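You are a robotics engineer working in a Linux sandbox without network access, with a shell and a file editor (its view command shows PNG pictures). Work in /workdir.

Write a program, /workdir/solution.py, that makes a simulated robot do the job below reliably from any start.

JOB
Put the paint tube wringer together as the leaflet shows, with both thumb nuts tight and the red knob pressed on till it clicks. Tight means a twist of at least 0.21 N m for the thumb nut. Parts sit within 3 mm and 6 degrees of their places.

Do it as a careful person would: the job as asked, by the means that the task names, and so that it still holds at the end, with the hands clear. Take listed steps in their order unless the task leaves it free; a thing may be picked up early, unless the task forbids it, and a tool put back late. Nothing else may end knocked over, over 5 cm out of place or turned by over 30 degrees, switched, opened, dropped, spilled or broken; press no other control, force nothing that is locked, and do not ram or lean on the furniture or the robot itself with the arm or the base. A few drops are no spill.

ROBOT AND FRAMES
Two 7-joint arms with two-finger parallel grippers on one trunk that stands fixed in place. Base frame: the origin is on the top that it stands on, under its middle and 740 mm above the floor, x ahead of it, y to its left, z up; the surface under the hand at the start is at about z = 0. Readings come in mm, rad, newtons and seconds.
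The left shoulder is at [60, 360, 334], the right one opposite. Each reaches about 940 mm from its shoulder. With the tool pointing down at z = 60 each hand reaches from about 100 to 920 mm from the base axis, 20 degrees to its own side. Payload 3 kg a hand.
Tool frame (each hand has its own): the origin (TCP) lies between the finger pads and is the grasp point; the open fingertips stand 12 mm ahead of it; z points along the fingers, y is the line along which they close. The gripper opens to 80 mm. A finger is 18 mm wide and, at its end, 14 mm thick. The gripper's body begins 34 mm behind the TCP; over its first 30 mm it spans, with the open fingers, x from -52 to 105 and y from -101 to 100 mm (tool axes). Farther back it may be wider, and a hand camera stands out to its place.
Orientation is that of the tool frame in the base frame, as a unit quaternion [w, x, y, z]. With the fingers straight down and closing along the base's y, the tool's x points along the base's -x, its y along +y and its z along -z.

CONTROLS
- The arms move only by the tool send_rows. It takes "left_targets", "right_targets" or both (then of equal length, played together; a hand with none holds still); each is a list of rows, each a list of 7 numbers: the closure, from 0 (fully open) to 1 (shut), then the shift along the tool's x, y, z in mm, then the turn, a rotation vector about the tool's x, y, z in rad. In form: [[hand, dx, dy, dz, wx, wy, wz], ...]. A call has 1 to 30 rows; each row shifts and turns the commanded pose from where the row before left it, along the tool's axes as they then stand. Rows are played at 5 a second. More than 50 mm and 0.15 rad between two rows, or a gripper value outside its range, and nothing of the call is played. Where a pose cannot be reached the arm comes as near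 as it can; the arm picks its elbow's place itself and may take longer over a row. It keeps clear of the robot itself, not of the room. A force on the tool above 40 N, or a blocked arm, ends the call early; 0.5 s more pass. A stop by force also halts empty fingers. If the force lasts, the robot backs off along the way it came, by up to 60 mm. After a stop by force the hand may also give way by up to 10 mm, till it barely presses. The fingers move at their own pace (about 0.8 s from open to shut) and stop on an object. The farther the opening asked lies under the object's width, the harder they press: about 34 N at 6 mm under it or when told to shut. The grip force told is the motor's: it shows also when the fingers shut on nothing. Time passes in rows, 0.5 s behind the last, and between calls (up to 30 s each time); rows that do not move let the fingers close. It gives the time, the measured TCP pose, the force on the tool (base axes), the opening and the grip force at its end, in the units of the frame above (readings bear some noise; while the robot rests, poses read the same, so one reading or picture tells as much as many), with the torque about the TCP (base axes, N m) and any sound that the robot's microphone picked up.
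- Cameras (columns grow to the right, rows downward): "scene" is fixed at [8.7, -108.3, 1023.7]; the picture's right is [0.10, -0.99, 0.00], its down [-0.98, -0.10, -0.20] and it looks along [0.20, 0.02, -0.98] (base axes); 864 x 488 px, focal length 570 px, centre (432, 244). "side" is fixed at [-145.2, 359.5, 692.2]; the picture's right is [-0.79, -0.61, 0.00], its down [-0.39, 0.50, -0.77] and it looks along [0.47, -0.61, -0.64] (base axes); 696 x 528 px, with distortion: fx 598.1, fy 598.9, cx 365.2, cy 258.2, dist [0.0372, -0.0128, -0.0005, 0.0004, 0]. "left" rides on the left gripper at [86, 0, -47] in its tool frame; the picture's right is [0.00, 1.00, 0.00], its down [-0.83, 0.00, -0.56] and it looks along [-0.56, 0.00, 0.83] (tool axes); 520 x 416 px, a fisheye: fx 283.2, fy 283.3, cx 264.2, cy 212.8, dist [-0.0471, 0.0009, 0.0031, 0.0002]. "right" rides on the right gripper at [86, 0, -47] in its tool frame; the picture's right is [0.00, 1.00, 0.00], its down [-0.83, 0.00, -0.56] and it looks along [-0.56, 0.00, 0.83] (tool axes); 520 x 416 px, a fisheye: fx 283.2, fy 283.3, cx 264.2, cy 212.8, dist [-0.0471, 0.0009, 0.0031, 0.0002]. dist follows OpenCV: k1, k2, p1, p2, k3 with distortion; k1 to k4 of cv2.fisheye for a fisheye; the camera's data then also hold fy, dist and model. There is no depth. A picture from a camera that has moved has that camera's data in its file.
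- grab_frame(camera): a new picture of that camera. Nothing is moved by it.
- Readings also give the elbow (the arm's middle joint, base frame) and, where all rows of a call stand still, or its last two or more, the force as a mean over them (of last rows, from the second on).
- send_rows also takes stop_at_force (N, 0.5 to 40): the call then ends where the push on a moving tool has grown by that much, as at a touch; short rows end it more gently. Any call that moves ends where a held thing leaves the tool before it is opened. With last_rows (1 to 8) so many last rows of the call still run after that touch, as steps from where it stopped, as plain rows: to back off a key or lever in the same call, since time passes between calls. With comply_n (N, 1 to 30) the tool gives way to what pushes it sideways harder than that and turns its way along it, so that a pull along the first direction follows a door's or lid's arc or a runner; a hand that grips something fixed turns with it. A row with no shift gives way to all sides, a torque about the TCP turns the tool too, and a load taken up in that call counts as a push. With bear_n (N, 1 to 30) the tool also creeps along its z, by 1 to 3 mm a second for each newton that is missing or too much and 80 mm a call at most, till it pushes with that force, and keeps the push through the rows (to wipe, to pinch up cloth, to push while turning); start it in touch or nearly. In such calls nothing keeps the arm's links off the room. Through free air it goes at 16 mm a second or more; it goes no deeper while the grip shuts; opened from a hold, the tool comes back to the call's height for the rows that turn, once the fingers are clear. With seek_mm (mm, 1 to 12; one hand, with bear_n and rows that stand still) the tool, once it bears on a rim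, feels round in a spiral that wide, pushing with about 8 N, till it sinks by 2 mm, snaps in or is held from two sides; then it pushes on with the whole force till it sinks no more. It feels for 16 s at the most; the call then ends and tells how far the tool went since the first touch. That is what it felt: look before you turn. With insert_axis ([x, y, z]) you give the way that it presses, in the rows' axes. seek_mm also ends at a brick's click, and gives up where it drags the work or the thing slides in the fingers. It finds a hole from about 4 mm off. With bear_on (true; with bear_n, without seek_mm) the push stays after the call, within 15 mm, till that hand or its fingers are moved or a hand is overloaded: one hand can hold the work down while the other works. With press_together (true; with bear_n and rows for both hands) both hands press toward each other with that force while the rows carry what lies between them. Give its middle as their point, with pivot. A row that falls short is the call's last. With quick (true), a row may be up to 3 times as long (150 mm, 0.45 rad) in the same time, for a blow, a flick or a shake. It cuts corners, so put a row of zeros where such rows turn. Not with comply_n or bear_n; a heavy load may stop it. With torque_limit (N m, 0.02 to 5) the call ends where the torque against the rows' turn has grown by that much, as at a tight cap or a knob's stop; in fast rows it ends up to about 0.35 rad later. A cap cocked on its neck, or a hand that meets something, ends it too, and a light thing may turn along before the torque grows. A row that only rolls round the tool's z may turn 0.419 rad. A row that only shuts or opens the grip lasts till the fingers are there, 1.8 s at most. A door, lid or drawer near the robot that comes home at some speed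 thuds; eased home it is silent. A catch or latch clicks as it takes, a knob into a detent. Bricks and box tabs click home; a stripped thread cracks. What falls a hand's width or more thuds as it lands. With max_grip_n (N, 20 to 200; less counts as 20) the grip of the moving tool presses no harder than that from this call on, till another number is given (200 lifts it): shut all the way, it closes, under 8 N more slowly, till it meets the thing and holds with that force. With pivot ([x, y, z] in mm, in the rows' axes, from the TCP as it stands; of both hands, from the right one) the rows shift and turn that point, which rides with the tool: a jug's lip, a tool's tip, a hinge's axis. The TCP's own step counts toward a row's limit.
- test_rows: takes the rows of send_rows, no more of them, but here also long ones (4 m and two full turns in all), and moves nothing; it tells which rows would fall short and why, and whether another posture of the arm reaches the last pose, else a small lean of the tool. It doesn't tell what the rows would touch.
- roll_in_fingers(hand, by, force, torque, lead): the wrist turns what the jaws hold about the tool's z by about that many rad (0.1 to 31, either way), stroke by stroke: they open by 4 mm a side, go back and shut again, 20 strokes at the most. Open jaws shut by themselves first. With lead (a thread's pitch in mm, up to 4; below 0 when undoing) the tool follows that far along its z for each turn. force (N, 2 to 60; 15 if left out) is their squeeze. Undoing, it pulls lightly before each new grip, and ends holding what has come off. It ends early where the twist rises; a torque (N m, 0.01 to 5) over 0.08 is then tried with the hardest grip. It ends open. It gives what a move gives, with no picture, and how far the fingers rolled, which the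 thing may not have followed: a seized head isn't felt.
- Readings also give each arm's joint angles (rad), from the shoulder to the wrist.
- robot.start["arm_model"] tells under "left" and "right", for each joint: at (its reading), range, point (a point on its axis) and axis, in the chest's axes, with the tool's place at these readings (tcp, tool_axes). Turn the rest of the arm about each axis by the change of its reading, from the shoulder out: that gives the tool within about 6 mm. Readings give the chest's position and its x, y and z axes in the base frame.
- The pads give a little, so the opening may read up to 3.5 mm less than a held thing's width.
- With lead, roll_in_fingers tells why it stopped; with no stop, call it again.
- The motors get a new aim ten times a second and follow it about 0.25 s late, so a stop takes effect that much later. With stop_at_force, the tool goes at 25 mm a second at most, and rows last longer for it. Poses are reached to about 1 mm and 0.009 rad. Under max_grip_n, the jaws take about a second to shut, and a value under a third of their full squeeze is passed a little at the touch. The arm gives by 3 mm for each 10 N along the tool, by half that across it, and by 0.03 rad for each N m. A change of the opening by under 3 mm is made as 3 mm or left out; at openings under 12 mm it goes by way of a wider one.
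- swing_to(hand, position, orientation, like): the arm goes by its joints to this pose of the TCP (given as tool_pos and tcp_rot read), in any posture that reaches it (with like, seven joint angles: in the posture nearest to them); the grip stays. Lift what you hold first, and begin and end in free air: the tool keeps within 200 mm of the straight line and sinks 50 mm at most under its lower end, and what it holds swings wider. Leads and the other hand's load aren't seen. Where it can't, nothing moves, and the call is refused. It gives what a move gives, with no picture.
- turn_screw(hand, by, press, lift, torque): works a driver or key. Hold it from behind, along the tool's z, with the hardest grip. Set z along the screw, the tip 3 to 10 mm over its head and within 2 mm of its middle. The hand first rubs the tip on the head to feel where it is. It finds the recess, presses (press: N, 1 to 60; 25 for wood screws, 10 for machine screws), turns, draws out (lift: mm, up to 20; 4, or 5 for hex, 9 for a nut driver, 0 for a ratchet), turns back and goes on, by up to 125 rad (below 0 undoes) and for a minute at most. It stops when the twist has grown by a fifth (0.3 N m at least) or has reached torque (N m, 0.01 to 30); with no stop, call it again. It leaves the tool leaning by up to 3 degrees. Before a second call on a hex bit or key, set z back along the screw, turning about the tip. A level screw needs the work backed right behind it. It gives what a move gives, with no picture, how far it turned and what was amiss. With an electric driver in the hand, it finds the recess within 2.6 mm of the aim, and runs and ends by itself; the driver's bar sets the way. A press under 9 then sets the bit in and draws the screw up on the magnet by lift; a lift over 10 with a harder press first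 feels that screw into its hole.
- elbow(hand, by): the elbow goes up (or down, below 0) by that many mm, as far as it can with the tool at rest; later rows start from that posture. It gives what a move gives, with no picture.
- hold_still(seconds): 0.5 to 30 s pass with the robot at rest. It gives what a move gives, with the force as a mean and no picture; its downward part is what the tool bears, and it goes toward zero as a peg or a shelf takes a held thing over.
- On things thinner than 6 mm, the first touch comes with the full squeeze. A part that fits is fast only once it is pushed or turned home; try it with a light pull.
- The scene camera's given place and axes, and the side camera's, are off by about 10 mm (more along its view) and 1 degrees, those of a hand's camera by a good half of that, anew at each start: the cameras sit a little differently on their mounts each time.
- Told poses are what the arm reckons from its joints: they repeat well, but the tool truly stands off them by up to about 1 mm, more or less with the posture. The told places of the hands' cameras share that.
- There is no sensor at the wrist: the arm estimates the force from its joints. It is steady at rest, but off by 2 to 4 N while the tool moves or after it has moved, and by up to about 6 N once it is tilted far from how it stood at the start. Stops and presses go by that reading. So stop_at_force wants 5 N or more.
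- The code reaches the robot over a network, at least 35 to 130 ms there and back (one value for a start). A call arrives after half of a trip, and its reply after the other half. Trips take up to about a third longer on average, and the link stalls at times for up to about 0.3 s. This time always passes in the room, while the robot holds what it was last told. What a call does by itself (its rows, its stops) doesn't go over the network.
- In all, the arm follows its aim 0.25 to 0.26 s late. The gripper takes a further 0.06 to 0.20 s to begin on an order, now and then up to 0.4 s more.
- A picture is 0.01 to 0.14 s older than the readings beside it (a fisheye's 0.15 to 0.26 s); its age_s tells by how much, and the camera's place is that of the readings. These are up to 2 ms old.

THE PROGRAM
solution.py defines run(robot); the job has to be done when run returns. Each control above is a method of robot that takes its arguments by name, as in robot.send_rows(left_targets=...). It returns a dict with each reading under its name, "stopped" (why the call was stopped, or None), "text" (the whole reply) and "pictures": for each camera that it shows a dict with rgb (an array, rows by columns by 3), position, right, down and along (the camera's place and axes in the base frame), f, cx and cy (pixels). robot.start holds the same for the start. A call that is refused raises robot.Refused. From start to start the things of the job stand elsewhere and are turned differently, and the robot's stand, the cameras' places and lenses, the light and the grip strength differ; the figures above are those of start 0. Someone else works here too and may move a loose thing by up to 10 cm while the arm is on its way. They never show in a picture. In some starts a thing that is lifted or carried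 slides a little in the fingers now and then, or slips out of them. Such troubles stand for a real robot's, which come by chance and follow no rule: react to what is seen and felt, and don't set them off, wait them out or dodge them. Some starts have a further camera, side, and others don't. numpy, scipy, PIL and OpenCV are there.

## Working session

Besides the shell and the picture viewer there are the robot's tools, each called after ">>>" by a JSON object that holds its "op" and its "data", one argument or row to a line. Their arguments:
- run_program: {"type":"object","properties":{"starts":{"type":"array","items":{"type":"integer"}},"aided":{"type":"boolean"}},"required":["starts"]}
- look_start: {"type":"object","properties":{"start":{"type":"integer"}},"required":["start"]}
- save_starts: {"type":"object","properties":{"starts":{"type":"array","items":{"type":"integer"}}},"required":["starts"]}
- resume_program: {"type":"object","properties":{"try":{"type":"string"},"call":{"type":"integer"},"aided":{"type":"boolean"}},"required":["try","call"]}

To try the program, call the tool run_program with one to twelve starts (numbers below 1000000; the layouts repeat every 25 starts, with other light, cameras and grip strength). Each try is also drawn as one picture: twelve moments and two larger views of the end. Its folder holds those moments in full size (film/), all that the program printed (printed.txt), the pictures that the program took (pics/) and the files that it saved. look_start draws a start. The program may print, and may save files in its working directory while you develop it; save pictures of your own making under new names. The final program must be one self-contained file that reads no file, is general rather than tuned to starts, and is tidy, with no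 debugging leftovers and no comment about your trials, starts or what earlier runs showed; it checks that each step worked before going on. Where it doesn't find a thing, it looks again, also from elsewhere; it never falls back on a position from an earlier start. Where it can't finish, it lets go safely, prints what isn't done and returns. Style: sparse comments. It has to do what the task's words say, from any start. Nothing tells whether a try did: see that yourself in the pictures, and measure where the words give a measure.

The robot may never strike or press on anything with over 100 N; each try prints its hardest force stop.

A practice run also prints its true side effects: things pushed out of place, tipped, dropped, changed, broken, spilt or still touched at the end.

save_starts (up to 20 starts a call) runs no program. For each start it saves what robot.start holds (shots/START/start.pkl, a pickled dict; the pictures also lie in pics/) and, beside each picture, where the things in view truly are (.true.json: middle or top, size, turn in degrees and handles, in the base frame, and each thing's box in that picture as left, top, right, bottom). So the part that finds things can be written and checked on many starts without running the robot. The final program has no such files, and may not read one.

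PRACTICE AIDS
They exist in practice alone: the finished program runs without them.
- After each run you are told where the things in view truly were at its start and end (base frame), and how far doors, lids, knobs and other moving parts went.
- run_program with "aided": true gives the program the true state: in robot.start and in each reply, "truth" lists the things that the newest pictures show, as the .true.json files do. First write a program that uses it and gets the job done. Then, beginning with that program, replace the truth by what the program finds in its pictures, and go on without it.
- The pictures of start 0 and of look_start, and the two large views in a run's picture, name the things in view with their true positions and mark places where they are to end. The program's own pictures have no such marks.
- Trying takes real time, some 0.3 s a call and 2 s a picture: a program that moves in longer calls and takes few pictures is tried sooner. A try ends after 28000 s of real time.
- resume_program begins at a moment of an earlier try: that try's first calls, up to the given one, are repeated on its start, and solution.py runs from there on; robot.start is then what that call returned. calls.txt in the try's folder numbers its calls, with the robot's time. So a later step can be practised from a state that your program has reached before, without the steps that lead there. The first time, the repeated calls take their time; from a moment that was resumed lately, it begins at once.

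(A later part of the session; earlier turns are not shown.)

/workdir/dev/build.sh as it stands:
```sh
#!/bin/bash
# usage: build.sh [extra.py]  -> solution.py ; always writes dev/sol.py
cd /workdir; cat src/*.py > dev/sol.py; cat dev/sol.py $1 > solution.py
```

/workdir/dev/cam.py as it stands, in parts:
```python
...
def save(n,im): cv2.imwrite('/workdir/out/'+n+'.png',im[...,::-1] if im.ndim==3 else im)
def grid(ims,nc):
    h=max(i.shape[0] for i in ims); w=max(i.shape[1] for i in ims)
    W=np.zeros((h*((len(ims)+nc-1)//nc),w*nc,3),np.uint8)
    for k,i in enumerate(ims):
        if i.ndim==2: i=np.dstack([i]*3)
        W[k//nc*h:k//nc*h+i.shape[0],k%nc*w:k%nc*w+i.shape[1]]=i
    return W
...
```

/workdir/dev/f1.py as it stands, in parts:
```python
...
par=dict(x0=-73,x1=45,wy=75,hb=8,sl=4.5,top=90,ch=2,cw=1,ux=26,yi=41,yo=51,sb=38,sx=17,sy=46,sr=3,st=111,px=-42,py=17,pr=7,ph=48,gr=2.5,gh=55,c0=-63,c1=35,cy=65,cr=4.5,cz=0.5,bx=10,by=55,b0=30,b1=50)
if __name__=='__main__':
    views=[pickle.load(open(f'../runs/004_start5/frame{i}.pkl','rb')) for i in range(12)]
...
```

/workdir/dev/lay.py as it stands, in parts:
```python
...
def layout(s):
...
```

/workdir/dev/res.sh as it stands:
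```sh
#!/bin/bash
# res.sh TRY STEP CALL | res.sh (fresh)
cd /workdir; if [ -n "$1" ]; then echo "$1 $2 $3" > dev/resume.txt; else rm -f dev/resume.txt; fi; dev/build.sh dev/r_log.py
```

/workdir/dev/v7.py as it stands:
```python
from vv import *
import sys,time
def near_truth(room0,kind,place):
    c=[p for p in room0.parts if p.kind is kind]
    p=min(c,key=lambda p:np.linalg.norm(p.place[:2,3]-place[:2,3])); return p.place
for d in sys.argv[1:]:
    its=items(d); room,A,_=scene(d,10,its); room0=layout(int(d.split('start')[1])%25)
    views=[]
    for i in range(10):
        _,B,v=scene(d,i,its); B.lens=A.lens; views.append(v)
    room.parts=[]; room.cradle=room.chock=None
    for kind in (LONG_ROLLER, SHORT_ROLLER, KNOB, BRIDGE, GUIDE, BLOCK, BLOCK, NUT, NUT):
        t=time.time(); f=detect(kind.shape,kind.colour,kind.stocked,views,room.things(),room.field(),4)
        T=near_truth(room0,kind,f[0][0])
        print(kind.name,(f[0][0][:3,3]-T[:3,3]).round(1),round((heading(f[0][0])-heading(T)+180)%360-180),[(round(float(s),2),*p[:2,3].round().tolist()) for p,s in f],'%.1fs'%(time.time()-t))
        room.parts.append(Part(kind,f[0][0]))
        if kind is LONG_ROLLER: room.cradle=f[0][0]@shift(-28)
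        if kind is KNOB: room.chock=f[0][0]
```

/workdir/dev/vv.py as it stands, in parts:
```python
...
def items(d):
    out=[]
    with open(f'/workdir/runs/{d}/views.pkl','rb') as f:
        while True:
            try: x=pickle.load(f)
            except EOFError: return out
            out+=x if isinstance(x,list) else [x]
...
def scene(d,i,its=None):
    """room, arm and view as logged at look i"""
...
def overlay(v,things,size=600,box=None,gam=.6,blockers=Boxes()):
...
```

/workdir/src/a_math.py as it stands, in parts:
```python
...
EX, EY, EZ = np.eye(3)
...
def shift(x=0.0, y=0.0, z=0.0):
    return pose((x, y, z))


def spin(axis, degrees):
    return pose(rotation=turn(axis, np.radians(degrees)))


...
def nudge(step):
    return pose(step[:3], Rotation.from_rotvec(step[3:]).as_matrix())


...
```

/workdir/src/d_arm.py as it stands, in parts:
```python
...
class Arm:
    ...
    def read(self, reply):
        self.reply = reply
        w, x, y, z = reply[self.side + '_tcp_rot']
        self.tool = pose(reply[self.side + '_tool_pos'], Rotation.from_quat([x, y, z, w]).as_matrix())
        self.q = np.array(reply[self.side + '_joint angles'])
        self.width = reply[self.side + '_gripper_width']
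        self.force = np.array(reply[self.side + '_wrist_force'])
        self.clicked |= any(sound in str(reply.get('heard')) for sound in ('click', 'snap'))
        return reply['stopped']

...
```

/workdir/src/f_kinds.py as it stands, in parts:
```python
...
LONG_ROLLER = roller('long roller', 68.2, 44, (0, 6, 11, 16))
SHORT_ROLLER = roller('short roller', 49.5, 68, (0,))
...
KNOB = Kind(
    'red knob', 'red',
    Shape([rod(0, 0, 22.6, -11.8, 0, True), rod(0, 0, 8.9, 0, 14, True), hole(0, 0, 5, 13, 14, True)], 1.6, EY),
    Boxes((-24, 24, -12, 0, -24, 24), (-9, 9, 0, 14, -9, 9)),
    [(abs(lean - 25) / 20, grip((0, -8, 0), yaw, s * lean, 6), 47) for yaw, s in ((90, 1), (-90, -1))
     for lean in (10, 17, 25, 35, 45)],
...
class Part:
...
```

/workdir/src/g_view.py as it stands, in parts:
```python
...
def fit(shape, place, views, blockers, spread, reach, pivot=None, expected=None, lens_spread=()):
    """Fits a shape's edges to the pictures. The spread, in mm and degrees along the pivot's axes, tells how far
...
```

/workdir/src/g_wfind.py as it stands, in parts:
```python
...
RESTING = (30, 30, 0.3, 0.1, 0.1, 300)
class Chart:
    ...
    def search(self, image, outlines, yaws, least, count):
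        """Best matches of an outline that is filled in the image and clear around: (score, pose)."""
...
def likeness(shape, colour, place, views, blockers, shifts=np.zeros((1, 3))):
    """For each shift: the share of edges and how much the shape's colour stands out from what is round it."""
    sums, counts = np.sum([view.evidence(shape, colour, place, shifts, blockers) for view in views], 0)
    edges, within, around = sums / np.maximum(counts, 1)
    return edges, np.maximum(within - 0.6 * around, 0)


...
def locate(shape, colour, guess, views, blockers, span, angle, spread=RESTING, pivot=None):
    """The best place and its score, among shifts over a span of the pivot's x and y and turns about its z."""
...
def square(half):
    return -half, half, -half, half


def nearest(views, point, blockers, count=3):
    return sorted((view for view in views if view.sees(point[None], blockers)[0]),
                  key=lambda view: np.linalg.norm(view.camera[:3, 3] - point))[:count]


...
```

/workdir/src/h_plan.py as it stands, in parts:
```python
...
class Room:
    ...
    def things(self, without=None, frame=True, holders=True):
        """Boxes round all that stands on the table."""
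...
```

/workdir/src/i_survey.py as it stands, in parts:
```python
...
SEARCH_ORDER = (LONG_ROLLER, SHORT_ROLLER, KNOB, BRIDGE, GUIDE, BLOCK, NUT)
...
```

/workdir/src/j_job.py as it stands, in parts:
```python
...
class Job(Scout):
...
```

```bash
cd /workdir; python - <<'EOF'
p='/workdir/src/d_arm.py'; s=open(p).read()
s=s.replace("""        self.clicked |= any(sound in str(reply.get('heard')) for sound in ('click', 'snap'))
""","""        heard = reply.get('text', '').partition('heard:')[2].partition('\\n')[0]
        self.clicked |= 'click' in heard or 'snap' in heard
""")
open(p,'w').write(s)
EOF
cat > dev/r_s.py <<'EOF'

def _abort(self, views): raise SystemExit('abort')
Job.search = _abort
EOF
dev/res.sh; dev/build.sh "dev/r_log.py dev/r_s.py"; cd dev; python v7.py 019_start20
```

```text
long roller [-2.1  0.1  0.6] 0 [(0.77, 135.0, -158.0), (0.48, 520.0, -59.0), (0.42, 27.0, -440.0), (0.26, 82.0, -130.0)] 12.2s
short roller [ -54.3 -307.3   -0.1] 105 [(0.48, 33.0, -440.0), (0.47, 524.0, -53.0), (0.4, 46.0, -284.0), (0.23, 83.0, -133.0)] 9.1s
red knob [-1.5  0.8 -0.4] -1 [(0.75, 261.0, -11.0)] 2.1s
bridge plate [-0.9 -1.2 -0.2] -1 [(0.9, 315.0, -435.0), (0.69, 317.0, -449.0), (0.66, 313.0, -421.0)] 9.6s
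tube guide [-1.3 -0.4  0. ] 0 [(0.85, 419.0, -252.0), (0.39, 419.0, -242.0), (0.3, 85.0, -136.0)] 7.7s
brass block [-1.4 -0.9  0.5] 0 [(0.78, 238.0, -563.0), (0.7, 282.0, -524.0), (0.56, 108.0, -102.0), (0.55, 162.0, -126.0)] 4.8s
brass block [ 0.3 -1.2  0.3] 180 [(0.7, 282.0, -524.0), (0.56, 108.0, -102.0), (0.55, 162.0, -126.0), (0.52, 241.0, -21.0)] 4.8s
thumb nut [-1.8 -0.3 -0.1] 119 [(0.85, 158.0, -561.0), (0.74, 116.0, -624.0), (0.44, 402.0, -236.0), (0.36, 401.0, -265.0)] 1.5s
thumb nut [-0.9  0.   0. ] -115 [(0.74, 116.0, -624.0), (0.44, 402.0, -236.0), (0.37, 424.0, -267.0), (0.36, 401.0, -265.0)] 1.6s
```

>>> {"op": "run_program", "data": {
  "starts": [0,1,3,4,6,7,8,9,10,11,12,13],
  "aided": true
}}

```text
start 0: the program crashed; ended at 70 s after 49 calls; force stops 0; side effects: none; picture: runs/027_start0/film.png
truly, at the start (base frame, mm): long axle roller middle [159.0, -7.0, 24.0], turned 14.0 degrees; short axle roller middle [103.0, -12.0, 24.0], turned 14.0 degrees; brass pressure block middle [270.0, -48.0, 9.0], turned -101.0 degrees; brass pressure block middle [119.0, -491.0, 9.0], turned -95.0 degrees; bridge plate middle [265.0, -318.0, 4.0], turned -62.0 degrees; tube guide middle [134.0, -217.0, 8.0], turned 179.0 degrees; thumb nut middle [376.0, -203.0, 8.0], turned 109.0 degrees; thumb nut middle [419.0, -491.0, 8.0], turned -48.0 degrees; red hand knob middle [397.0, -75.0, 29.0], turned 119.0 degrees; wringer leaflet middle [568.0, -96.0, 133.0], turned -89.0 degrees; wheel chock middle [391.0, -63.0, 12.0], turned -61.0 degrees
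truly, at the end (base frame, mm): long axle roller middle [159.0, -7.0, 24.0], turned 14.0 degrees; short axle roller middle [103.0, -12.0, 24.0], turned 14.0 degrees; brass pressure block middle [270.0, -48.0, 9.0], turned -101.0 degrees; brass pressure block middle [119.0, -491.0, 9.0], turned -95.0 degrees; bridge plate middle [265.0, -318.0, 4.0], turned -62.0 degrees; tube guide middle [134.0, -217.0, 8.0], turned 179.0 degrees; thumb nut middle [376.0, -203.0, 8.0], turned 109.0 degrees; thumb nut middle [419.0, -491.0, 8.0], turned -48.0 degrees; red hand knob middle [397.0, -75.0, 29.0], turned 119.0 degrees; wheel chock middle [391.0, -63.0, 12.0], turned -61.0 degrees; roller cradle middle [130.0, -5.0, 14.0], turned -76.0 degrees; wringer leaflet middle [568.0, -96.0, 133.0], turned -89.0 degrees; pink mold half middle [306.0, 608.0, 13.0], turned -87.0 degrees; wooden wedge middle [255.0, 528.0, 8.0], turned -87.0 degrees; blue mold half middle [216.0, 608.0, 10.0], turned -87.0 degrees; pressure plate middle [399.0, 555.0, 5.0], turned -92.0 degrees
#0 #1 #2 #3 #4 #5 leaflet 0.0 [482. -94.] 0
#6 #7 #8 #9 right camera fitted, share 0.75 0 [-0.441 -0.166 17.602  0.003 -0.003 -0.001] [ 309.5 -150.7    0.7] -0.1
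leaflet 0.67 [471. -99.] 1
abort

start 1: the program crashed; ended at 68 s after 52 calls; force stops 0; side effects: none; picture: runs/027_start1/film.png
truly, at the start (base frame, mm): long axle roller middle [238.0, -165.0, 24.0], turned -22.0 degrees; short axle roller middle [189.0, -136.0, 24.0], turned -22.0 degrees; brass pressure block middle [93.0, -689.0, 9.0], turned -177.0 degrees; brass pressure block middle [215.0, -384.0, 9.0], turned -29.0 degrees; bridge plate middle [329.0, -513.0, 4.0], turned -106.0 degrees; tube guide middle [496.0, -603.0, 8.0], turned 21.0 degrees; thumb nut middle [94.0, -582.0, 8.0], turned 6.0 degrees; thumb nut middle [368.0, -733.0, 8.0], turned -132.0 degrees; red hand knob middle [375.0, -161.0, 29.0], turned 127.0 degrees; wringer leaflet middle [584.0, -271.0, 133.0], turned -91.0 degrees; wheel chock middle [367.0, -151.0, 12.0], turned -53.0 degrees
truly, at the end (base frame, mm): long axle roller middle [238.0, -165.0, 24.0], turned -22.0 degrees; short axle roller middle [189.0, -136.0, 24.0], turned -22.0 degrees; brass pressure block middle [93.0, -689.0, 9.0], turned -177.0 degrees; brass pressure block middle [215.0, -384.0, 9.0], turned -29.0 degrees; bridge plate middle [329.0, -513.0, 4.0], turned -106.0 degrees; tube guide middle [496.0, -603.0, 8.0], turned 21.0 degrees; thumb nut middle [94.0, -582.0, 8.0], turned 6.0 degrees; thumb nut middle [368.0, -733.0, 8.0], turned -132.0 degrees; red hand knob middle [375.0, -161.0, 29.0], turned 127.0 degrees; wheel chock middle [367.0, -151.0, 12.0], turned -53.0 degrees; wringer leaflet middle [584.0, -271.0, 133.0], turned -91.0 degrees; roller cradle middle [216.0, -147.0, 14.0], turned -112.0 degrees; mold board middle [310.0, 580.0, 45.0], turned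 -90.0 degrees; green funnel middle [390.0, 767.0, 27.0], turned -90.0 degrees; pink mold half middle [306.0, 408.0, 13.0], turned -87.0 degrees
#0 #1 #2 #3 #4 #5 leaflet 0.47 [ 491. -277.] -1
#6 #7 #8 #9 right camera fitted, share 0.71 6 [ 7.129  4.826 -5.801  0.008  0.008  0.004] [ 309.7 -349.9    0.8] -0.03
leaflet 0.74 [ 486. -269.] -1
abort

start 3: the program crashed; ended at 66 s after 48 calls; force stops 0; side effects: none; picture: runs/027_start3/film.png
truly, at the start (base frame, mm): long axle roller middle [265.0, -81.0, 24.0], turned 13.0 degrees; short axle roller middle [208.0, -84.0, 24.0], turned 13.0 degrees; brass pressure block middle [126.0, -226.0, 9.0], turned 28.0 degrees; brass pressure block middle [191.0, -490.0, 9.0], turned -132.0 degrees; bridge plate middle [334.0, -407.0, 4.0], turned -100.0 degrees; tube guide middle [398.0, -283.0, 8.0], turned 71.0 degrees; thumb nut middle [454.0, -533.0, 8.0], turned -48.0 degrees; thumb nut middle [362.0, -671.0, 8.0], turned -37.0 degrees; red hand knob middle [374.0, -51.0, 29.0], turned 96.0 degrees; wringer leaflet middle [572.0, -220.0, 133.0], turned -82.0 degrees; wheel chock middle [373.0, -38.0, 12.0], turned -84.0 degrees
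truly, at the end (base frame, mm): long axle roller middle [265.0, -81.0, 24.0], turned 13.0 degrees; short axle roller middle [208.0, -84.0, 24.0], turned 13.0 degrees; brass pressure block middle [126.0, -226.0, 9.0], turned 28.0 degrees; brass pressure block middle [191.0, -490.0, 9.0], turned -132.0 degrees; bridge plate middle [334.0, -407.0, 4.0], turned -100.0 degrees; tube guide middle [398.0, -283.0, 8.0], turned 71.0 degrees; thumb nut middle [454.0, -533.0, 8.0], turned -48.0 degrees; thumb nut middle [362.0, -671.0, 8.0], turned -37.0 degrees; red hand knob middle [374.0, -51.0, 29.0], turned 96.0 degrees; wringer leaflet middle [572.0, -220.0, 133.0], turned -82.0 degrees; roller cradle middle [236.0, -78.0, 14.0], turned -77.0 degrees; wheel chock middle [373.0, -38.0, 12.0], turned -84.0 degrees; pink mold half middle [306.0, 508.0, 13.0], turned -87.0 degrees; mold board middle [310.0, 680.0, 45.0], turned -90.0 degrees; blue mold half middle [216.0, 508.0, 10.0], turned -87.0 degrees; pressure plate middle [399.0, 455.0, 5.0], turned -92.0 degrees
#0 #1 #2 #3 #4 #5 leaflet 0.43 [ 476. -233.] 8
#6 #7 #8 #9 right camera fitted, share 0.74 0 [2.286 2.337 6.988 0.002 0.004 0.001] [ 309.5 -250.2    0.4] 0.18
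leaflet 0.64 [ 476. -232.] 8
abort

start 4: the program crashed; ended at 66 s after 48 calls; force stops 0; side effects: none; picture: runs/027_start4/film.png
truly, at the start (base frame, mm): long axle roller middle [196.0, -173.0, 24.0], turned 33.0 degrees; short axle roller middle [144.0, -196.0, 24.0], turned 33.0 degrees; brass pressure block middle [391.0, -554.0, 9.0], turned 71.0 degrees; brass pressure block middle [49.0, -524.0, 9.0], turned -97.0 degrees; bridge plate middle [245.0, -569.0, 4.0], turned -128.0 degrees; tube guide middle [75.0, -760.0, 8.0], turned -52.0 degrees; thumb nut middle [219.0, -699.0, 8.0], turned 62.0 degrees; thumb nut middle [82.0, -634.0, 8.0], turned 104.0 degrees; red hand knob middle [403.0, -140.0, 29.0], turned 81.0 degrees; wheel chock middle [405.0, -127.0, 12.0], turned -99.0 degrees
truly, at the end (base frame, mm): long axle roller middle [196.0, -173.0, 24.0], turned 33.0 degrees; short axle roller middle [144.0, -196.0, 24.0], turned 33.0 degrees; brass pressure block middle [391.0, -554.0, 9.0], turned 71.0 degrees; brass pressure block middle [49.0, -524.0, 9.0], turned -97.0 degrees; bridge plate middle [245.0, -569.0, 4.0], turned -128.0 degrees; tube guide middle [75.0, -760.0, 8.0], turned -52.0 degrees; thumb nut middle [219.0, -699.0, 8.0], turned 62.0 degrees; thumb nut middle [82.0, -634.0, 8.0], turned 104.0 degrees; red hand knob middle [403.0, -140.0, 29.0], turned 81.0 degrees; wringer leaflet middle [544.0, -453.0, 133.0], turned -92.0 degrees; wheel chock middle [405.0, -127.0, 12.0], turned -99.0 degrees; roller cradle middle [168.0, -180.0, 14.0], turned -57.0 degrees; mold board middle [310.0, 580.0, 45.0], turned -90.0 degrees; green funnel middle [390.0, 767.0, 27.0], turned -90.0 degrees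; pink mold half middle [306.0, 408.0, 13.0], turned -87.0 degrees
#0 #1 #2 #3 #4 #5 leaflet 0.35 [ 454. -455.] -2
#6 #7 #8 #9 right camera fitted, share 0.70 0 [ 0.29  -0.861  9.667  0.005  0.009 -0.009] [ 310.2 -350.     1.3] -0.1
leaflet 0.64 [ 447. -450.] -2
abort

start 6: the program crashed; ended at 63 s after 48 calls; force stops 0; side effects: none; picture: runs/027_start6/film.png
truly, at the start (base frame, mm): long axle roller middle [206.0, -208.0, 24.0], turned 22.0 degrees; short axle roller middle [151.0, -221.0, 24.0], turned 22.0 degrees; brass pressure block middle [278.0, -471.0, 9.0], turned -88.0 degrees; brass pressure block middle [363.0, -263.0, 9.0], turned 167.0 degrees; bridge plate middle [206.0, -557.0, 4.0], turned -80.0 degrees; tube guide middle [339.0, -646.0, 8.0], turned 135.0 degrees; thumb nut middle [202.0, -715.0, 8.0], turned -100.0 degrees; thumb nut middle [191.0, -408.0, 8.0], turned 143.0 degrees; red hand knob middle [356.0, -133.0, 29.0], turned 125.0 degrees; wringer leaflet middle [537.0, -313.0, 133.0], turned -90.0 degrees; wheel chock middle [349.0, -123.0, 12.0], turned -55.0 degrees
truly, at the end (base frame, mm): long axle roller middle [206.0, -208.0, 24.0], turned 22.0 degrees; short axle roller middle [151.0, -221.0, 24.0], turned 22.0 degrees; brass pressure block middle [278.0, -471.0, 9.0], turned -88.0 degrees; brass pressure block middle [363.0, -263.0, 9.0], turned 167.0 degrees; bridge plate middle [206.0, -557.0, 4.0], turned -80.0 degrees; tube guide middle [339.0, -646.0, 8.0], turned 135.0 degrees; thumb nut middle [202.0, -715.0, 8.0], turned -100.0 degrees; thumb nut middle [191.0, -408.0, 8.0], turned 143.0 degrees; red hand knob middle [356.0, -133.0, 29.0], turned 125.0 degrees; wringer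 leaflet middle [537.0, -313.0, 133.0], turned -90.0 degrees; roller cradle middle [178.0, -210.0, 14.0], turned -68.0 degrees; wheel chock middle [349.0, -123.0, 12.0], turned -55.0 degrees; mold board middle [310.0, 580.0, 45.0], turned -90.0 degrees; pink mold half middle [306.0, 408.0, 13.0], turned -87.0 degrees
#0 #1 #2 #3 #4 #5 leaflet 0.38 [ 444. -317.] -1
#6 #7 #8 #9 right camera fitted, share 0.72 0 [-2.395  3.273 -0.874 -0.003  0.005 -0.011] [ 309.4 -349.9    1.2] -0.14
leaflet 0.66 [ 440. -314.] 0
abort

start 7: the program crashed; ended at 67 s after 45 calls; force stops 0; side effects: none; picture: runs/027_start7/film.png
truly, at the start (base frame, mm): long axle roller middle [180.0, 63.0, 24.0], turned 29.0 degrees; short axle roller middle [127.0, 44.0, 24.0], turned 29.0 degrees; brass pressure block middle [354.0, -60.0, 9.0], turned 73.0 degrees; brass pressure block middle [221.0, -207.0, 9.0], turned 10.0 degrees; bridge plate middle [342.0, -291.0, 4.0], turned -105.0 degrees; tube guide middle [215.0, -265.0, 8.0], turned 9.0 degrees; thumb nut middle [42.0, -243.0, 8.0], turned -106.0 degrees; thumb nut middle [291.0, -545.0, 8.0], turned -30.0 degrees; red hand knob middle [281.0, -29.0, 29.0], turned 99.0 degrees; wringer leaflet middle [541.0, -69.0, 133.0], turned -98.0 degrees; wheel chock middle [279.0, -17.0, 12.0], turned -81.0 degrees
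truly, at the end (base frame, mm): long axle roller middle [180.0, 63.0, 24.0], turned 29.0 degrees; short axle roller middle [127.0, 44.0, 24.0], turned 29.0 degrees; brass pressure block middle [354.0, -60.0, 9.0], turned 73.0 degrees; brass pressure block middle [221.0, -207.0, 9.0], turned 10.0 degrees; bridge plate middle [342.0, -291.0, 4.0], turned -105.0 degrees; tube guide middle [215.0, -265.0, 8.0], turned 9.0 degrees; thumb nut middle [42.0, -243.0, 8.0], turned -106.0 degrees; thumb nut middle [291.0, -545.0, 8.0], turned -30.0 degrees; red hand knob middle [281.0, -29.0, 29.0], turned 99.0 degrees; wheel chock middle [279.0, -17.0, 12.0], turned -81.0 degrees; wringer leaflet middle [541.0, -69.0, 133.0], turned -98.0 degrees; roller cradle middle [152.0, 58.0, 14.0], turned -61.0 degrees; pink mold half middle [306.0, 608.0, 13.0], turned -87.0 degrees; wooden wedge middle [255.0, 528.0, 8.0], turned -87.0 degrees; blue mold half middle [216.0, 608.0, 10.0], turned -87.0 degrees; pressure plate middle [399.0, 555.0, 5.0], turned -92.0 degrees
#0 #1 #2 #3 #4 #5 leaflet 0.34 [450. -65.] -8
#6 #7 #8 #9 right camera fitted, share 0.76 0 [  4.46   -3.482 -12.221   0.002   0.004  -0.001] [ 309.7 -151.4   -0.2] 0.02
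leaflet 0.65 [445. -57.] -8
abort

start 8: the program crashed; ended at 65 s after 48 calls; force stops 0; side effects: none; picture: runs/027_start8/film.png
truly, at the start (base frame, mm): long axle roller middle [241.0, -11.0, 24.0], turned 30.0 degrees; short axle roller middle [188.0, -32.0, 24.0], turned 30.0 degrees; brass pressure block middle [247.0, -372.0, 9.0], turned -83.0 degrees; brass pressure block middle [247.0, -157.0, 9.0], turned -2.0 degrees; bridge plate middle [210.0, -471.0, 4.0], turned -96.0 degrees; tube guide middle [401.0, -280.0, 8.0], turned 178.0 degrees; thumb nut middle [142.0, -223.0, 8.0], turned -171.0 degrees; thumb nut middle [199.0, -648.0, 8.0], turned 152.0 degrees; red hand knob middle [362.0, -133.0, 29.0], turned 100.0 degrees; wringer leaflet middle [588.0, -313.0, 133.0], turned -87.0 degrees; wheel chock middle [360.0, -120.0, 12.0], turned -80.0 degrees; roller cradle middle [212.0, -17.0, 14.0], turned -60.0 degrees
truly, at the end (base frame, mm): long axle roller middle [241.0, -11.0, 24.0], turned 30.0 degrees; short axle roller middle [188.0, -32.0, 24.0], turned 30.0 degrees; brass pressure block middle [247.0, -372.0, 9.0], turned -83.0 degrees; brass pressure block middle [247.0, -157.0, 9.0], turned -2.0 degrees; bridge plate middle [210.0, -471.0, 4.0], turned -96.0 degrees; tube guide middle [401.0, -280.0, 8.0], turned 178.0 degrees; thumb nut middle [142.0, -223.0, 8.0], turned -171.0 degrees; thumb nut middle [199.0, -648.0, 8.0], turned 152.0 degrees; red hand knob middle [362.0, -133.0, 29.0], turned 100.0 degrees; wheel chock middle [360.0, -120.0, 12.0], turned -80.0 degrees; wringer leaflet middle [588.0, -313.0, 133.0], turned -87.0 degrees; roller cradle middle [212.0, -17.0, 14.0], turned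 -60.0 degrees; pink mold half middle [306.0, 508.0, 13.0], turned -87.0 degrees; mold board middle [310.0, 680.0, 45.0], turned -90.0 degrees; blue mold half middle [216.0, 508.0, 10.0], turned -87.0 degrees; pressure plate middle [399.0, 455.0, 5.0], turned -92.0 degrees
#0 #1 #2 #3 #4 #5 leaflet 0.56 [ 490. -319.] 3
#6 #7 #8 #9 right camera fitted, share 0.67 0 [ 1.828 -0.724  1.003  0.006  0.     0.004] [ 310.  -249.4    0.7] 0.06
leaflet 0.58 [ 491. -318.] 3
abort

start 9: the program crashed; ended at 65 s after 48 calls; force stops 0; side effects: none; picture: runs/027_start9/film.png
truly, at the start (base frame, mm): long axle roller middle [196.0, -128.0, 24.0], turned 22.0 degrees; short axle roller middle [141.0, -141.0, 24.0], turned 22.0 degrees; brass pressure block middle [174.0, -261.0, 9.0], turned -116.0 degrees; brass pressure block middle [387.0, -635.0, 9.0], turned 130.0 degrees; bridge plate middle [335.0, -523.0, 4.0], turned -115.0 degrees; tube guide middle [301.0, -713.0, 8.0], turned 63.0 degrees; thumb nut middle [254.0, -520.0, 8.0], turned -11.0 degrees; thumb nut middle [213.0, -395.0, 8.0], turned 62.0 degrees; red hand knob middle [406.0, -157.0, 29.0], turned 76.0 degrees; wringer leaflet middle [574.0, -347.0, 133.0], turned -87.0 degrees; wheel chock middle [409.0, -145.0, 12.0], turned -104.0 degrees
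truly, at the end (base frame, mm): long axle roller middle [196.0, -128.0, 24.0], turned 22.0 degrees; short axle roller middle [141.0, -141.0, 24.0], turned 22.0 degrees; brass pressure block middle [174.0, -261.0, 9.0], turned -116.0 degrees; brass pressure block middle [387.0, -635.0, 9.0], turned 130.0 degrees; bridge plate middle [335.0, -523.0, 4.0], turned -115.0 degrees; tube guide middle [301.0, -713.0, 8.0], turned 63.0 degrees; thumb nut middle [254.0, -520.0, 8.0], turned -11.0 degrees; thumb nut middle [213.0, -395.0, 8.0], turned 62.0 degrees; red hand knob middle [406.0, -157.0, 29.0], turned 76.0 degrees; wringer leaflet middle [574.0, -347.0, 133.0], turned -87.0 degrees; wheel chock middle [409.0, -145.0, 12.0], turned -104.0 degrees; roller cradle middle [167.0, -130.0, 14.0], turned -68.0 degrees; mold board middle [310.0, 580.0, 45.0], turned -90.0 degrees; pink mold half middle [306.0, 408.0, 13.0], turned -87.0 degrees
#0 #1 #2 #3 #4 #5 leaflet 0.5 [ 473. -353.] 2
#6 #7 #8 #9 right camera fitted, share 0.72 0 [ -1.521  -6.141 -10.923  -0.001   0.01   -0.005] [ 310.  -350.1    0. ] -0.11
leaflet 0.66 [ 478. -352.] 2
abort

start 10: the program crashed; ended at 61 s after 45 calls; force stops 0; side effects: none; picture: runs/027_start10/film.png
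truly, at the start (base frame, mm): long axle roller middle [184.0, -133.0, 24.0], turned -35.0 degrees; short axle roller middle [144.0, -93.0, 24.0], turned -35.0 degrees; brass pressure block middle [418.0, -176.0, 9.0], turned -140.0 degrees; brass pressure block middle [328.0, -341.0, 9.0], turned -156.0 degrees; bridge plate middle [281.0, -483.0, 4.0], turned -73.0 degrees; tube guide middle [321.0, -618.0, 8.0], turned 12.0 degrees; thumb nut middle [233.0, -338.0, 8.0], turned 89.0 degrees; thumb nut middle [192.0, -397.0, 8.0], turned -138.0 degrees; red hand knob middle [376.0, -26.0, 29.0], turned 109.0 degrees; wringer leaflet middle [597.0, -260.0, 133.0], turned -96.0 degrees; wheel chock middle [371.0, -14.0, 12.0], turned -71.0 degrees
truly, at the end (base frame, mm): long axle roller middle [184.0, -133.0, 24.0], turned -35.0 degrees; short axle roller middle [144.0, -93.0, 24.0], turned -35.0 degrees; brass pressure block middle [418.0, -176.0, 9.0], turned -140.0 degrees; brass pressure block middle [328.0, -341.0, 9.0], turned -156.0 degrees; bridge plate middle [281.0, -483.0, 4.0], turned -73.0 degrees; tube guide middle [321.0, -618.0, 8.0], turned 12.0 degrees; thumb nut middle [233.0, -338.0, 8.0], turned 89.0 degrees; thumb nut middle [192.0, -397.0, 8.0], turned -138.0 degrees; red hand knob middle [376.0, -26.0, 29.0], turned 109.0 degrees; wringer leaflet middle [597.0, -260.0, 133.0], turned -96.0 degrees; roller cradle middle [167.0, -110.0, 14.0], turned -125.0 degrees; wheel chock middle [371.0, -14.0, 12.0], turned -71.0 degrees; pink mold half middle [306.0, 508.0, 13.0], turned -87.0 degrees; mold board middle [310.0, 680.0, 45.0], turned -90.0 degrees; pressure plate middle [399.0, 455.0, 5.0], turned -92.0 degrees; wooden wedge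 middle [255.0, 428.0, 8.0], turned -87.0 degrees
#0 #1 #2 #3 #4 #5 leaflet 0.55 [ 507. -250.] -6
#6 #7 #8 #9 right camera fitted, share 0.74 0 [ 0.444  5.302  1.622 -0.005 -0.003 -0.006] [ 310.1 -249.4   -0. ] -0.04
leaflet 0.62 [ 501. -250.] -6
abort

start 11: the program crashed; ended at 63 s after 44 calls; force stops 0; side effects: none; picture: runs/027_start11/film.png
truly, at the start (base frame, mm): long axle roller middle [223.0, -188.0, 24.0], turned 10.0 degrees; short axle roller middle [166.0, -188.0, 24.0], turned 10.0 degrees; brass pressure block middle [378.0, -438.0, 9.0], turned -65.0 degrees; brass pressure block middle [211.0, -495.0, 9.0], turned -59.0 degrees; bridge plate middle [305.0, -631.0, 4.0], turned -116.0 degrees; tube guide middle [183.0, -394.0, 8.0], turned 99.0 degrees; thumb nut middle [147.0, -616.0, 8.0], turned -133.0 degrees; thumb nut middle [147.0, -779.0, 8.0], turned 88.0 degrees; red hand knob middle [382.0, -251.0, 29.0], turned 75.0 degrees; wringer leaflet middle [577.0, -311.0, 133.0], turned -77.0 degrees; wheel chock middle [385.0, -239.0, 12.0], turned -105.0 degrees
truly, at the end (base frame, mm): long axle roller middle [223.0, -188.0, 24.0], turned 10.0 degrees; short axle roller middle [166.0, -188.0, 24.0], turned 10.0 degrees; brass pressure block middle [378.0, -438.0, 9.0], turned -65.0 degrees; brass pressure block middle [211.0, -495.0, 9.0], turned -59.0 degrees; bridge plate middle [305.0, -631.0, 4.0], turned -116.0 degrees; tube guide middle [183.0, -394.0, 8.0], turned 99.0 degrees; thumb nut middle [147.0, -616.0, 8.0], turned -133.0 degrees; thumb nut middle [147.0, -779.0, 8.0], turned 88.0 degrees; red hand knob middle [382.0, -251.0, 29.0], turned 75.0 degrees; wheel chock middle [385.0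, -239.0, 12.0], turned -105.0 degrees; wringer leaflet middle [577.0, -311.0, 133.0], turned -77.0 degrees; roller cradle middle [195.0, -183.0, 14.0], turned -80.0 degrees
#0 #1 #2 #3 #4 #5 leaflet 0.42 [ 486. -331.] 12
#6 #7 #8 #9 right camera fitted, share 0.70 0 [ 0.295 -3.208  4.762  0.004 -0.006 -0.004] [ 309.9 -399.8    0.5] 0.03
leaflet 0.64 [ 483. -332.] 13
abort

start 12: the program crashed; ended at 64 s after 48 calls; force stops 0; side effects: none; picture: runs/027_start12/film.png
truly, at the start (base frame, mm): long axle roller middle [271.0, -219.0, 24.0], turned -3.0 degrees; short axle roller middle [215.0, -207.0, 24.0], turned -3.0 degrees; brass pressure block middle [157.0, -613.0, 9.0], turned -60.0 degrees; brass pressure block middle [173.0, -290.0, 9.0], turned 152.0 degrees; bridge plate middle [333.0, -563.0, 4.0], turned -87.0 degrees; tube guide middle [405.0, -408.0, 8.0], turned -131.0 degrees; thumb nut middle [215.0, -648.0, 8.0], turned -25.0 degrees; thumb nut middle [252.0, -806.0, 8.0], turned 164.0 degrees; red hand knob middle [263.0, -111.0, 29.0], turned 82.0 degrees; wringer leaflet middle [577.0, -292.0, 133.0], turned -90.0 degrees
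truly, at the end (base frame, mm): long axle roller middle [271.0, -219.0, 24.0], turned -3.0 degrees; short axle roller middle [215.0, -207.0, 24.0], turned -3.0 degrees; brass pressure block middle [157.0, -613.0, 9.0], turned -60.0 degrees; brass pressure block middle [173.0, -290.0, 9.0], turned 152.0 degrees; bridge plate middle [333.0, -563.0, 4.0], turned -87.0 degrees; tube guide middle [405.0, -408.0, 8.0], turned -131.0 degrees; thumb nut middle [215.0, -648.0, 8.0], turned -25.0 degrees; thumb nut middle [252.0, -806.0, 8.0], turned 164.0 degrees; red hand knob middle [263.0, -111.0, 29.0], turned 82.0 degrees; roller cradle middle [244.0, -208.0, 14.0], turned -93.0 degrees; wringer leaflet middle [577.0, -292.0, 133.0], turned -90.0 degrees; wheel chock middle [265.0, -98.0, 12.0], turned -98.0 degrees; mold board middle [310.0, 580.0, 45.0], turned -90.0 degrees; green funnel middle [390.0, 767.0, 27.0], turned -90.0 degrees; pink mold half middle [306.0, 408.0, 13.0], turned -87.0 degrees; long mold wall middle [236.0, 767.0, 24.0], turned -90.0 degrees
#0 #1 #2 #3 #4 #5 leaflet 0.37 [ 478. -289.] 1
#6 #7 #8 #9 right camera fitted, share 0.58 23 [-3.017 -2.303 -6.725  0.002 -0.012  0.009] [ 309.6 -348.4    0.1] -0.69
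leaflet 0.53 [ 480. -295.] 0
abort

start 13: the program crashed; ended at 57 s after 41 calls; force stops 0; side effects: none; picture: runs/027_start13/film.png
truly, at the start (base frame, mm): long axle roller middle [149.0, -119.0, 24.0], turned -12.0 degrees; short axle roller middle [96.0, -99.0, 24.0], turned -12.0 degrees; brass pressure block middle [226.0, -270.0, 9.0], turned -90.0 degrees; brass pressure block middle [186.0, -213.0, 9.0], turned 155.0 degrees; bridge plate middle [250.0, -427.0, 4.0], turned -91.0 degrees; tube guide middle [238.0, -588.0, 8.0], turned 63.0 degrees; thumb nut middle [307.0, -144.0, 8.0], turned 60.0 degrees; thumb nut middle [171.0, -268.0, 8.0], turned -46.0 degrees; red hand knob middle [370.0, -17.0, 29.0], turned 101.0 degrees; wringer leaflet middle [541.0, -160.0, 133.0], turned -84.0 degrees; wheel chock middle [367.0, -4.0, 12.0], turned -79.0 degrees
truly, at the end (base frame, mm): long axle roller middle [149.0, -119.0, 24.0], turned -12.0 degrees; short axle roller middle [96.0, -99.0, 24.0], turned -12.0 degrees; brass pressure block middle [226.0, -270.0, 9.0], turned -90.0 degrees; brass pressure block middle [186.0, -213.0, 9.0], turned 155.0 degrees; bridge plate middle [250.0, -427.0, 4.0], turned -91.0 degrees; tube guide middle [238.0, -588.0, 8.0], turned 63.0 degrees; thumb nut middle [307.0, -144.0, 8.0], turned 60.0 degrees; thumb nut middle [171.0, -268.0, 8.0], turned -46.0 degrees; red hand knob middle [370.0, -17.0, 29.0], turned 101.0 degrees; wringer leaflet middle [541.0, -160.0, 133.0], turned -84.0 degrees; wheel chock middle [367.0, -4.0, 12.0], turned -79.0 degrees; roller cradle middle [124.0, -105.0, 14.0], turned -102.0 degrees; pink mold half middle [306.0, 508.0, 13.0], turned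 -87.0 degrees; pressure plate middle [399.0, 455.0, 5.0], turned -92.0 degrees; wooden wedge middle [255.0, 428.0, 8.0], turned -87.0 degrees
#0 #1 #2 #3 #4 #5 leaflet 0.36 [ 453. -170.] 7
#6 #7 #8 #9 right camera fitted, share 0.70 0 [ 0.289  0.979  7.517 -0.009  0.01   0.003] [ 310.7 -250.     1.2] -0.03
leaflet 0.67 [ 445. -172.] 6
abort
```

```bash
cd /workdir/dev; cat > v8.py <<'EOF'
from vv import *
import sys,time
def survey_views(d):
    its=items(d); s=int(d.split('start')[1])%25
    txt=open(f'/workdir/runs/{d}/printed.txt').read()
    import re
    m=re.search(r'right camera fitted.*?\[(.*?)\] \[(.*?)\] (\S+)',txt)
    lens=nudge(np.array(m.group(1).split(),float)); frame=shift(*np.array(m.group(2).split(),float))@spin(EZ,float(m.group(3)))
    n=txt[:m.start()].count('#'); views=[]
    for i in range(n):
        room,B,v=scene(d,i,its); B.lens=lens; views.append(v)
    room.frame=frame; room0=layout(s); room.leaflet=room0.leaflet; room.parts=[]; room.cradle=room.chock=None
    return room,room0,views
if __name__=='__main__':
  ims=[]
  for d in sys.argv[1:]:
    room,room0,views=survey_views(d)
    out=[]
    for p in sorted(room0.parts,key=lambda p:SEARCH_ORDER.index(p.kind)):
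        k=p.kind; bl=room.things()
        near=nearest(views,p.middle,bl)
        if not near: out.append(f'{k.name[:5]} unseen'); continue
        place,score=locate(k.shape,k.colour,p.place,near,bl,square(5),6)
        _,e=fit(k.shape,place,near,bl,RESTING,2); c=likeness(k.shape,k.colour,place,near,bl)[1][0]
        out.append(f'{k.name.split()[0][:5]} {score:.2f}({e:.2f},{c:.2f})')
        room.parts.append(Part(k,place))
        if k is LONG_ROLLER: room.cradle=place@shift(-28)
        if k is KNOB: room.chock=place
        if k is SHORT_ROLLER: ims.append(overlay(near[0],[(k.shape,place)],330,blockers=bl))
    print(d,*out)
  cam.save('a',cam.grid(ims,5))
EOF
python v8.py 019_start20 $(cd ../runs; ls -d 027*)
```

```text
019_start20 long 0.76(0.78,0.73) short 0.69(0.72,0.68) red 0.75(0.57,0.99) bridg 0.85(0.79,0.91) tube 0.85(0.82,0.89) brass 0.77(0.75,0.81) brass 0.70(0.64,0.75) thumb 0.87(0.76,1.00) thumb 0.75(0.70,0.79)
027_start0 long 0.64(0.50,0.77) short 0.68(0.69,0.68) red 0.74(0.63,0.86) bridg 0.97(0.96,0.99) tube 0.72(0.82,0.64) brass 0.73(0.79,0.68) brass 0.75(0.72,0.84) thumb 0.87(0.79,0.96) thumb 0.90(0.85,0.96)
027_start1 long 0.71(0.69,0.74) short 0.73(0.76,0.71) red 0.72(0.58,0.95) bridg 0.89(0.85,0.99) tube 0.81(0.86,0.77) brass 0.76(0.65,0.88) brass 0.78(0.73,0.84) thumb 0.89(0.85,0.98) thumb 0.92(0.91,0.94)
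027_start10 long 0.78(0.77,0.78) short 0.77(0.73,0.80) red 0.73(0.56,0.99) bridg 0.95(0.92,0.98) tube 0.78(0.68,0.90) brass 0.86(0.81,0.92) brass 0.85(0.82,0.87) thumb 0.90(0.84,0.99) thumb 0.94(0.88,0.99)
027_start11 long 0.69(0.64,0.74) short 0.78(0.73,0.85) red 0.73(0.54,0.98) bridg 0.94(0.96,0.93) tube 0.80(0.81,0.80) brass 0.84(0.76,0.92) brass 0.88(0.82,0.94) thumb 0.89(0.81,0.98) thumb 0.89(0.84,0.94)
027_start12 long 0.64(0.57,0.74) short 0.68(0.60,0.78) red 0.66(0.49,0.92) bridg 0.79(0.67,0.93) tube 0.67(0.61,0.73) brass 0.55(0.49,0.63) brass 0.70(0.60,0.84) thumb 0.66(0.53,0.87) thumb 0.59(0.55,0.65)
027_start13 long 0.76(0.72,0.81) short 0.76(0.71,0.82) red 0.70(0.52,0.94) bridg 0.97(0.96,0.99) tube 0.75(0.71,0.77) brass 0.79(0.73,0.87) brass 0.87(0.80,0.94) thumb 0.84(0.70,1.00) thumb 0.89(0.80,1.00)
027_start3 long 0.70(0.57,0.86) short 0.67(0.58,0.78) red 0.73(0.56,0.99) bridg 0.91(0.82,0.99) tube 0.84(0.79,0.89) brass 0.78(0.70,0.86) brass 0.76(0.71,0.81) thumb 0.90(0.89,0.91) thumb 0.76(0.84,0.70)
027_start4 long 0.69(0.59,0.80) short 0.64(0.63,0.66) red 0.75(0.61,0.93) bridg 0.87(0.76,0.99) tube 0.72(0.66,0.86) brass 0.70(0.71,0.74) brass 0.75(0.70,0.81) thumb 0.80(0.68,0.94) thumb 0.82(0.77,0.89)
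027_start6 long 0.71(0.64,0.81) short 0.66(0.72,0.61) red 0.81(0.64,0.99) bridg 0.99(0.98,0.99) tube 0.80(0.77,0.85) brass 0.72(0.71,0.73) brass 0.62(0.58,0.68) thumb 0.87(0.80,0.96) thumb 0.88(0.86,0.92)
027_start7 long 0.71(0.56,0.88) short 0.71(0.64,0.79) red 0.81(0.67,0.98) bridg 0.95(0.94,0.95) tube 0.87(0.87,0.87) brass 0.81(0.77,0.86) brass 0.86(0.80,0.93) thumb 0.92(0.89,0.94) thumb 0.84(0.71,0.99)
027_start8 long 0.62(0.46,0.93) short 0.66(0.57,0.79) red 0.67(0.49,0.92) bridg 0.92(0.85,0.99) tube 0.72(0.64,0.80) brass 0.67(0.55,0.83) brass 0.72(0.57,0.89) thumb 0.81(0.73,0.93) thumb 0.80(0.65,0.99)
027_start9 long 0.73(0.67,0.79) short 0.76(0.71,0.80) red 0.74(0.56,0.94) bridg 0.96(0.97,0.94) tube 0.81(0.82,0.80) brass 0.79(0.74,0.86) brass 0.85(0.83,0.88) thumb 0.90(0.83,1.00) thumb 0.84(0.77,0.91)
```

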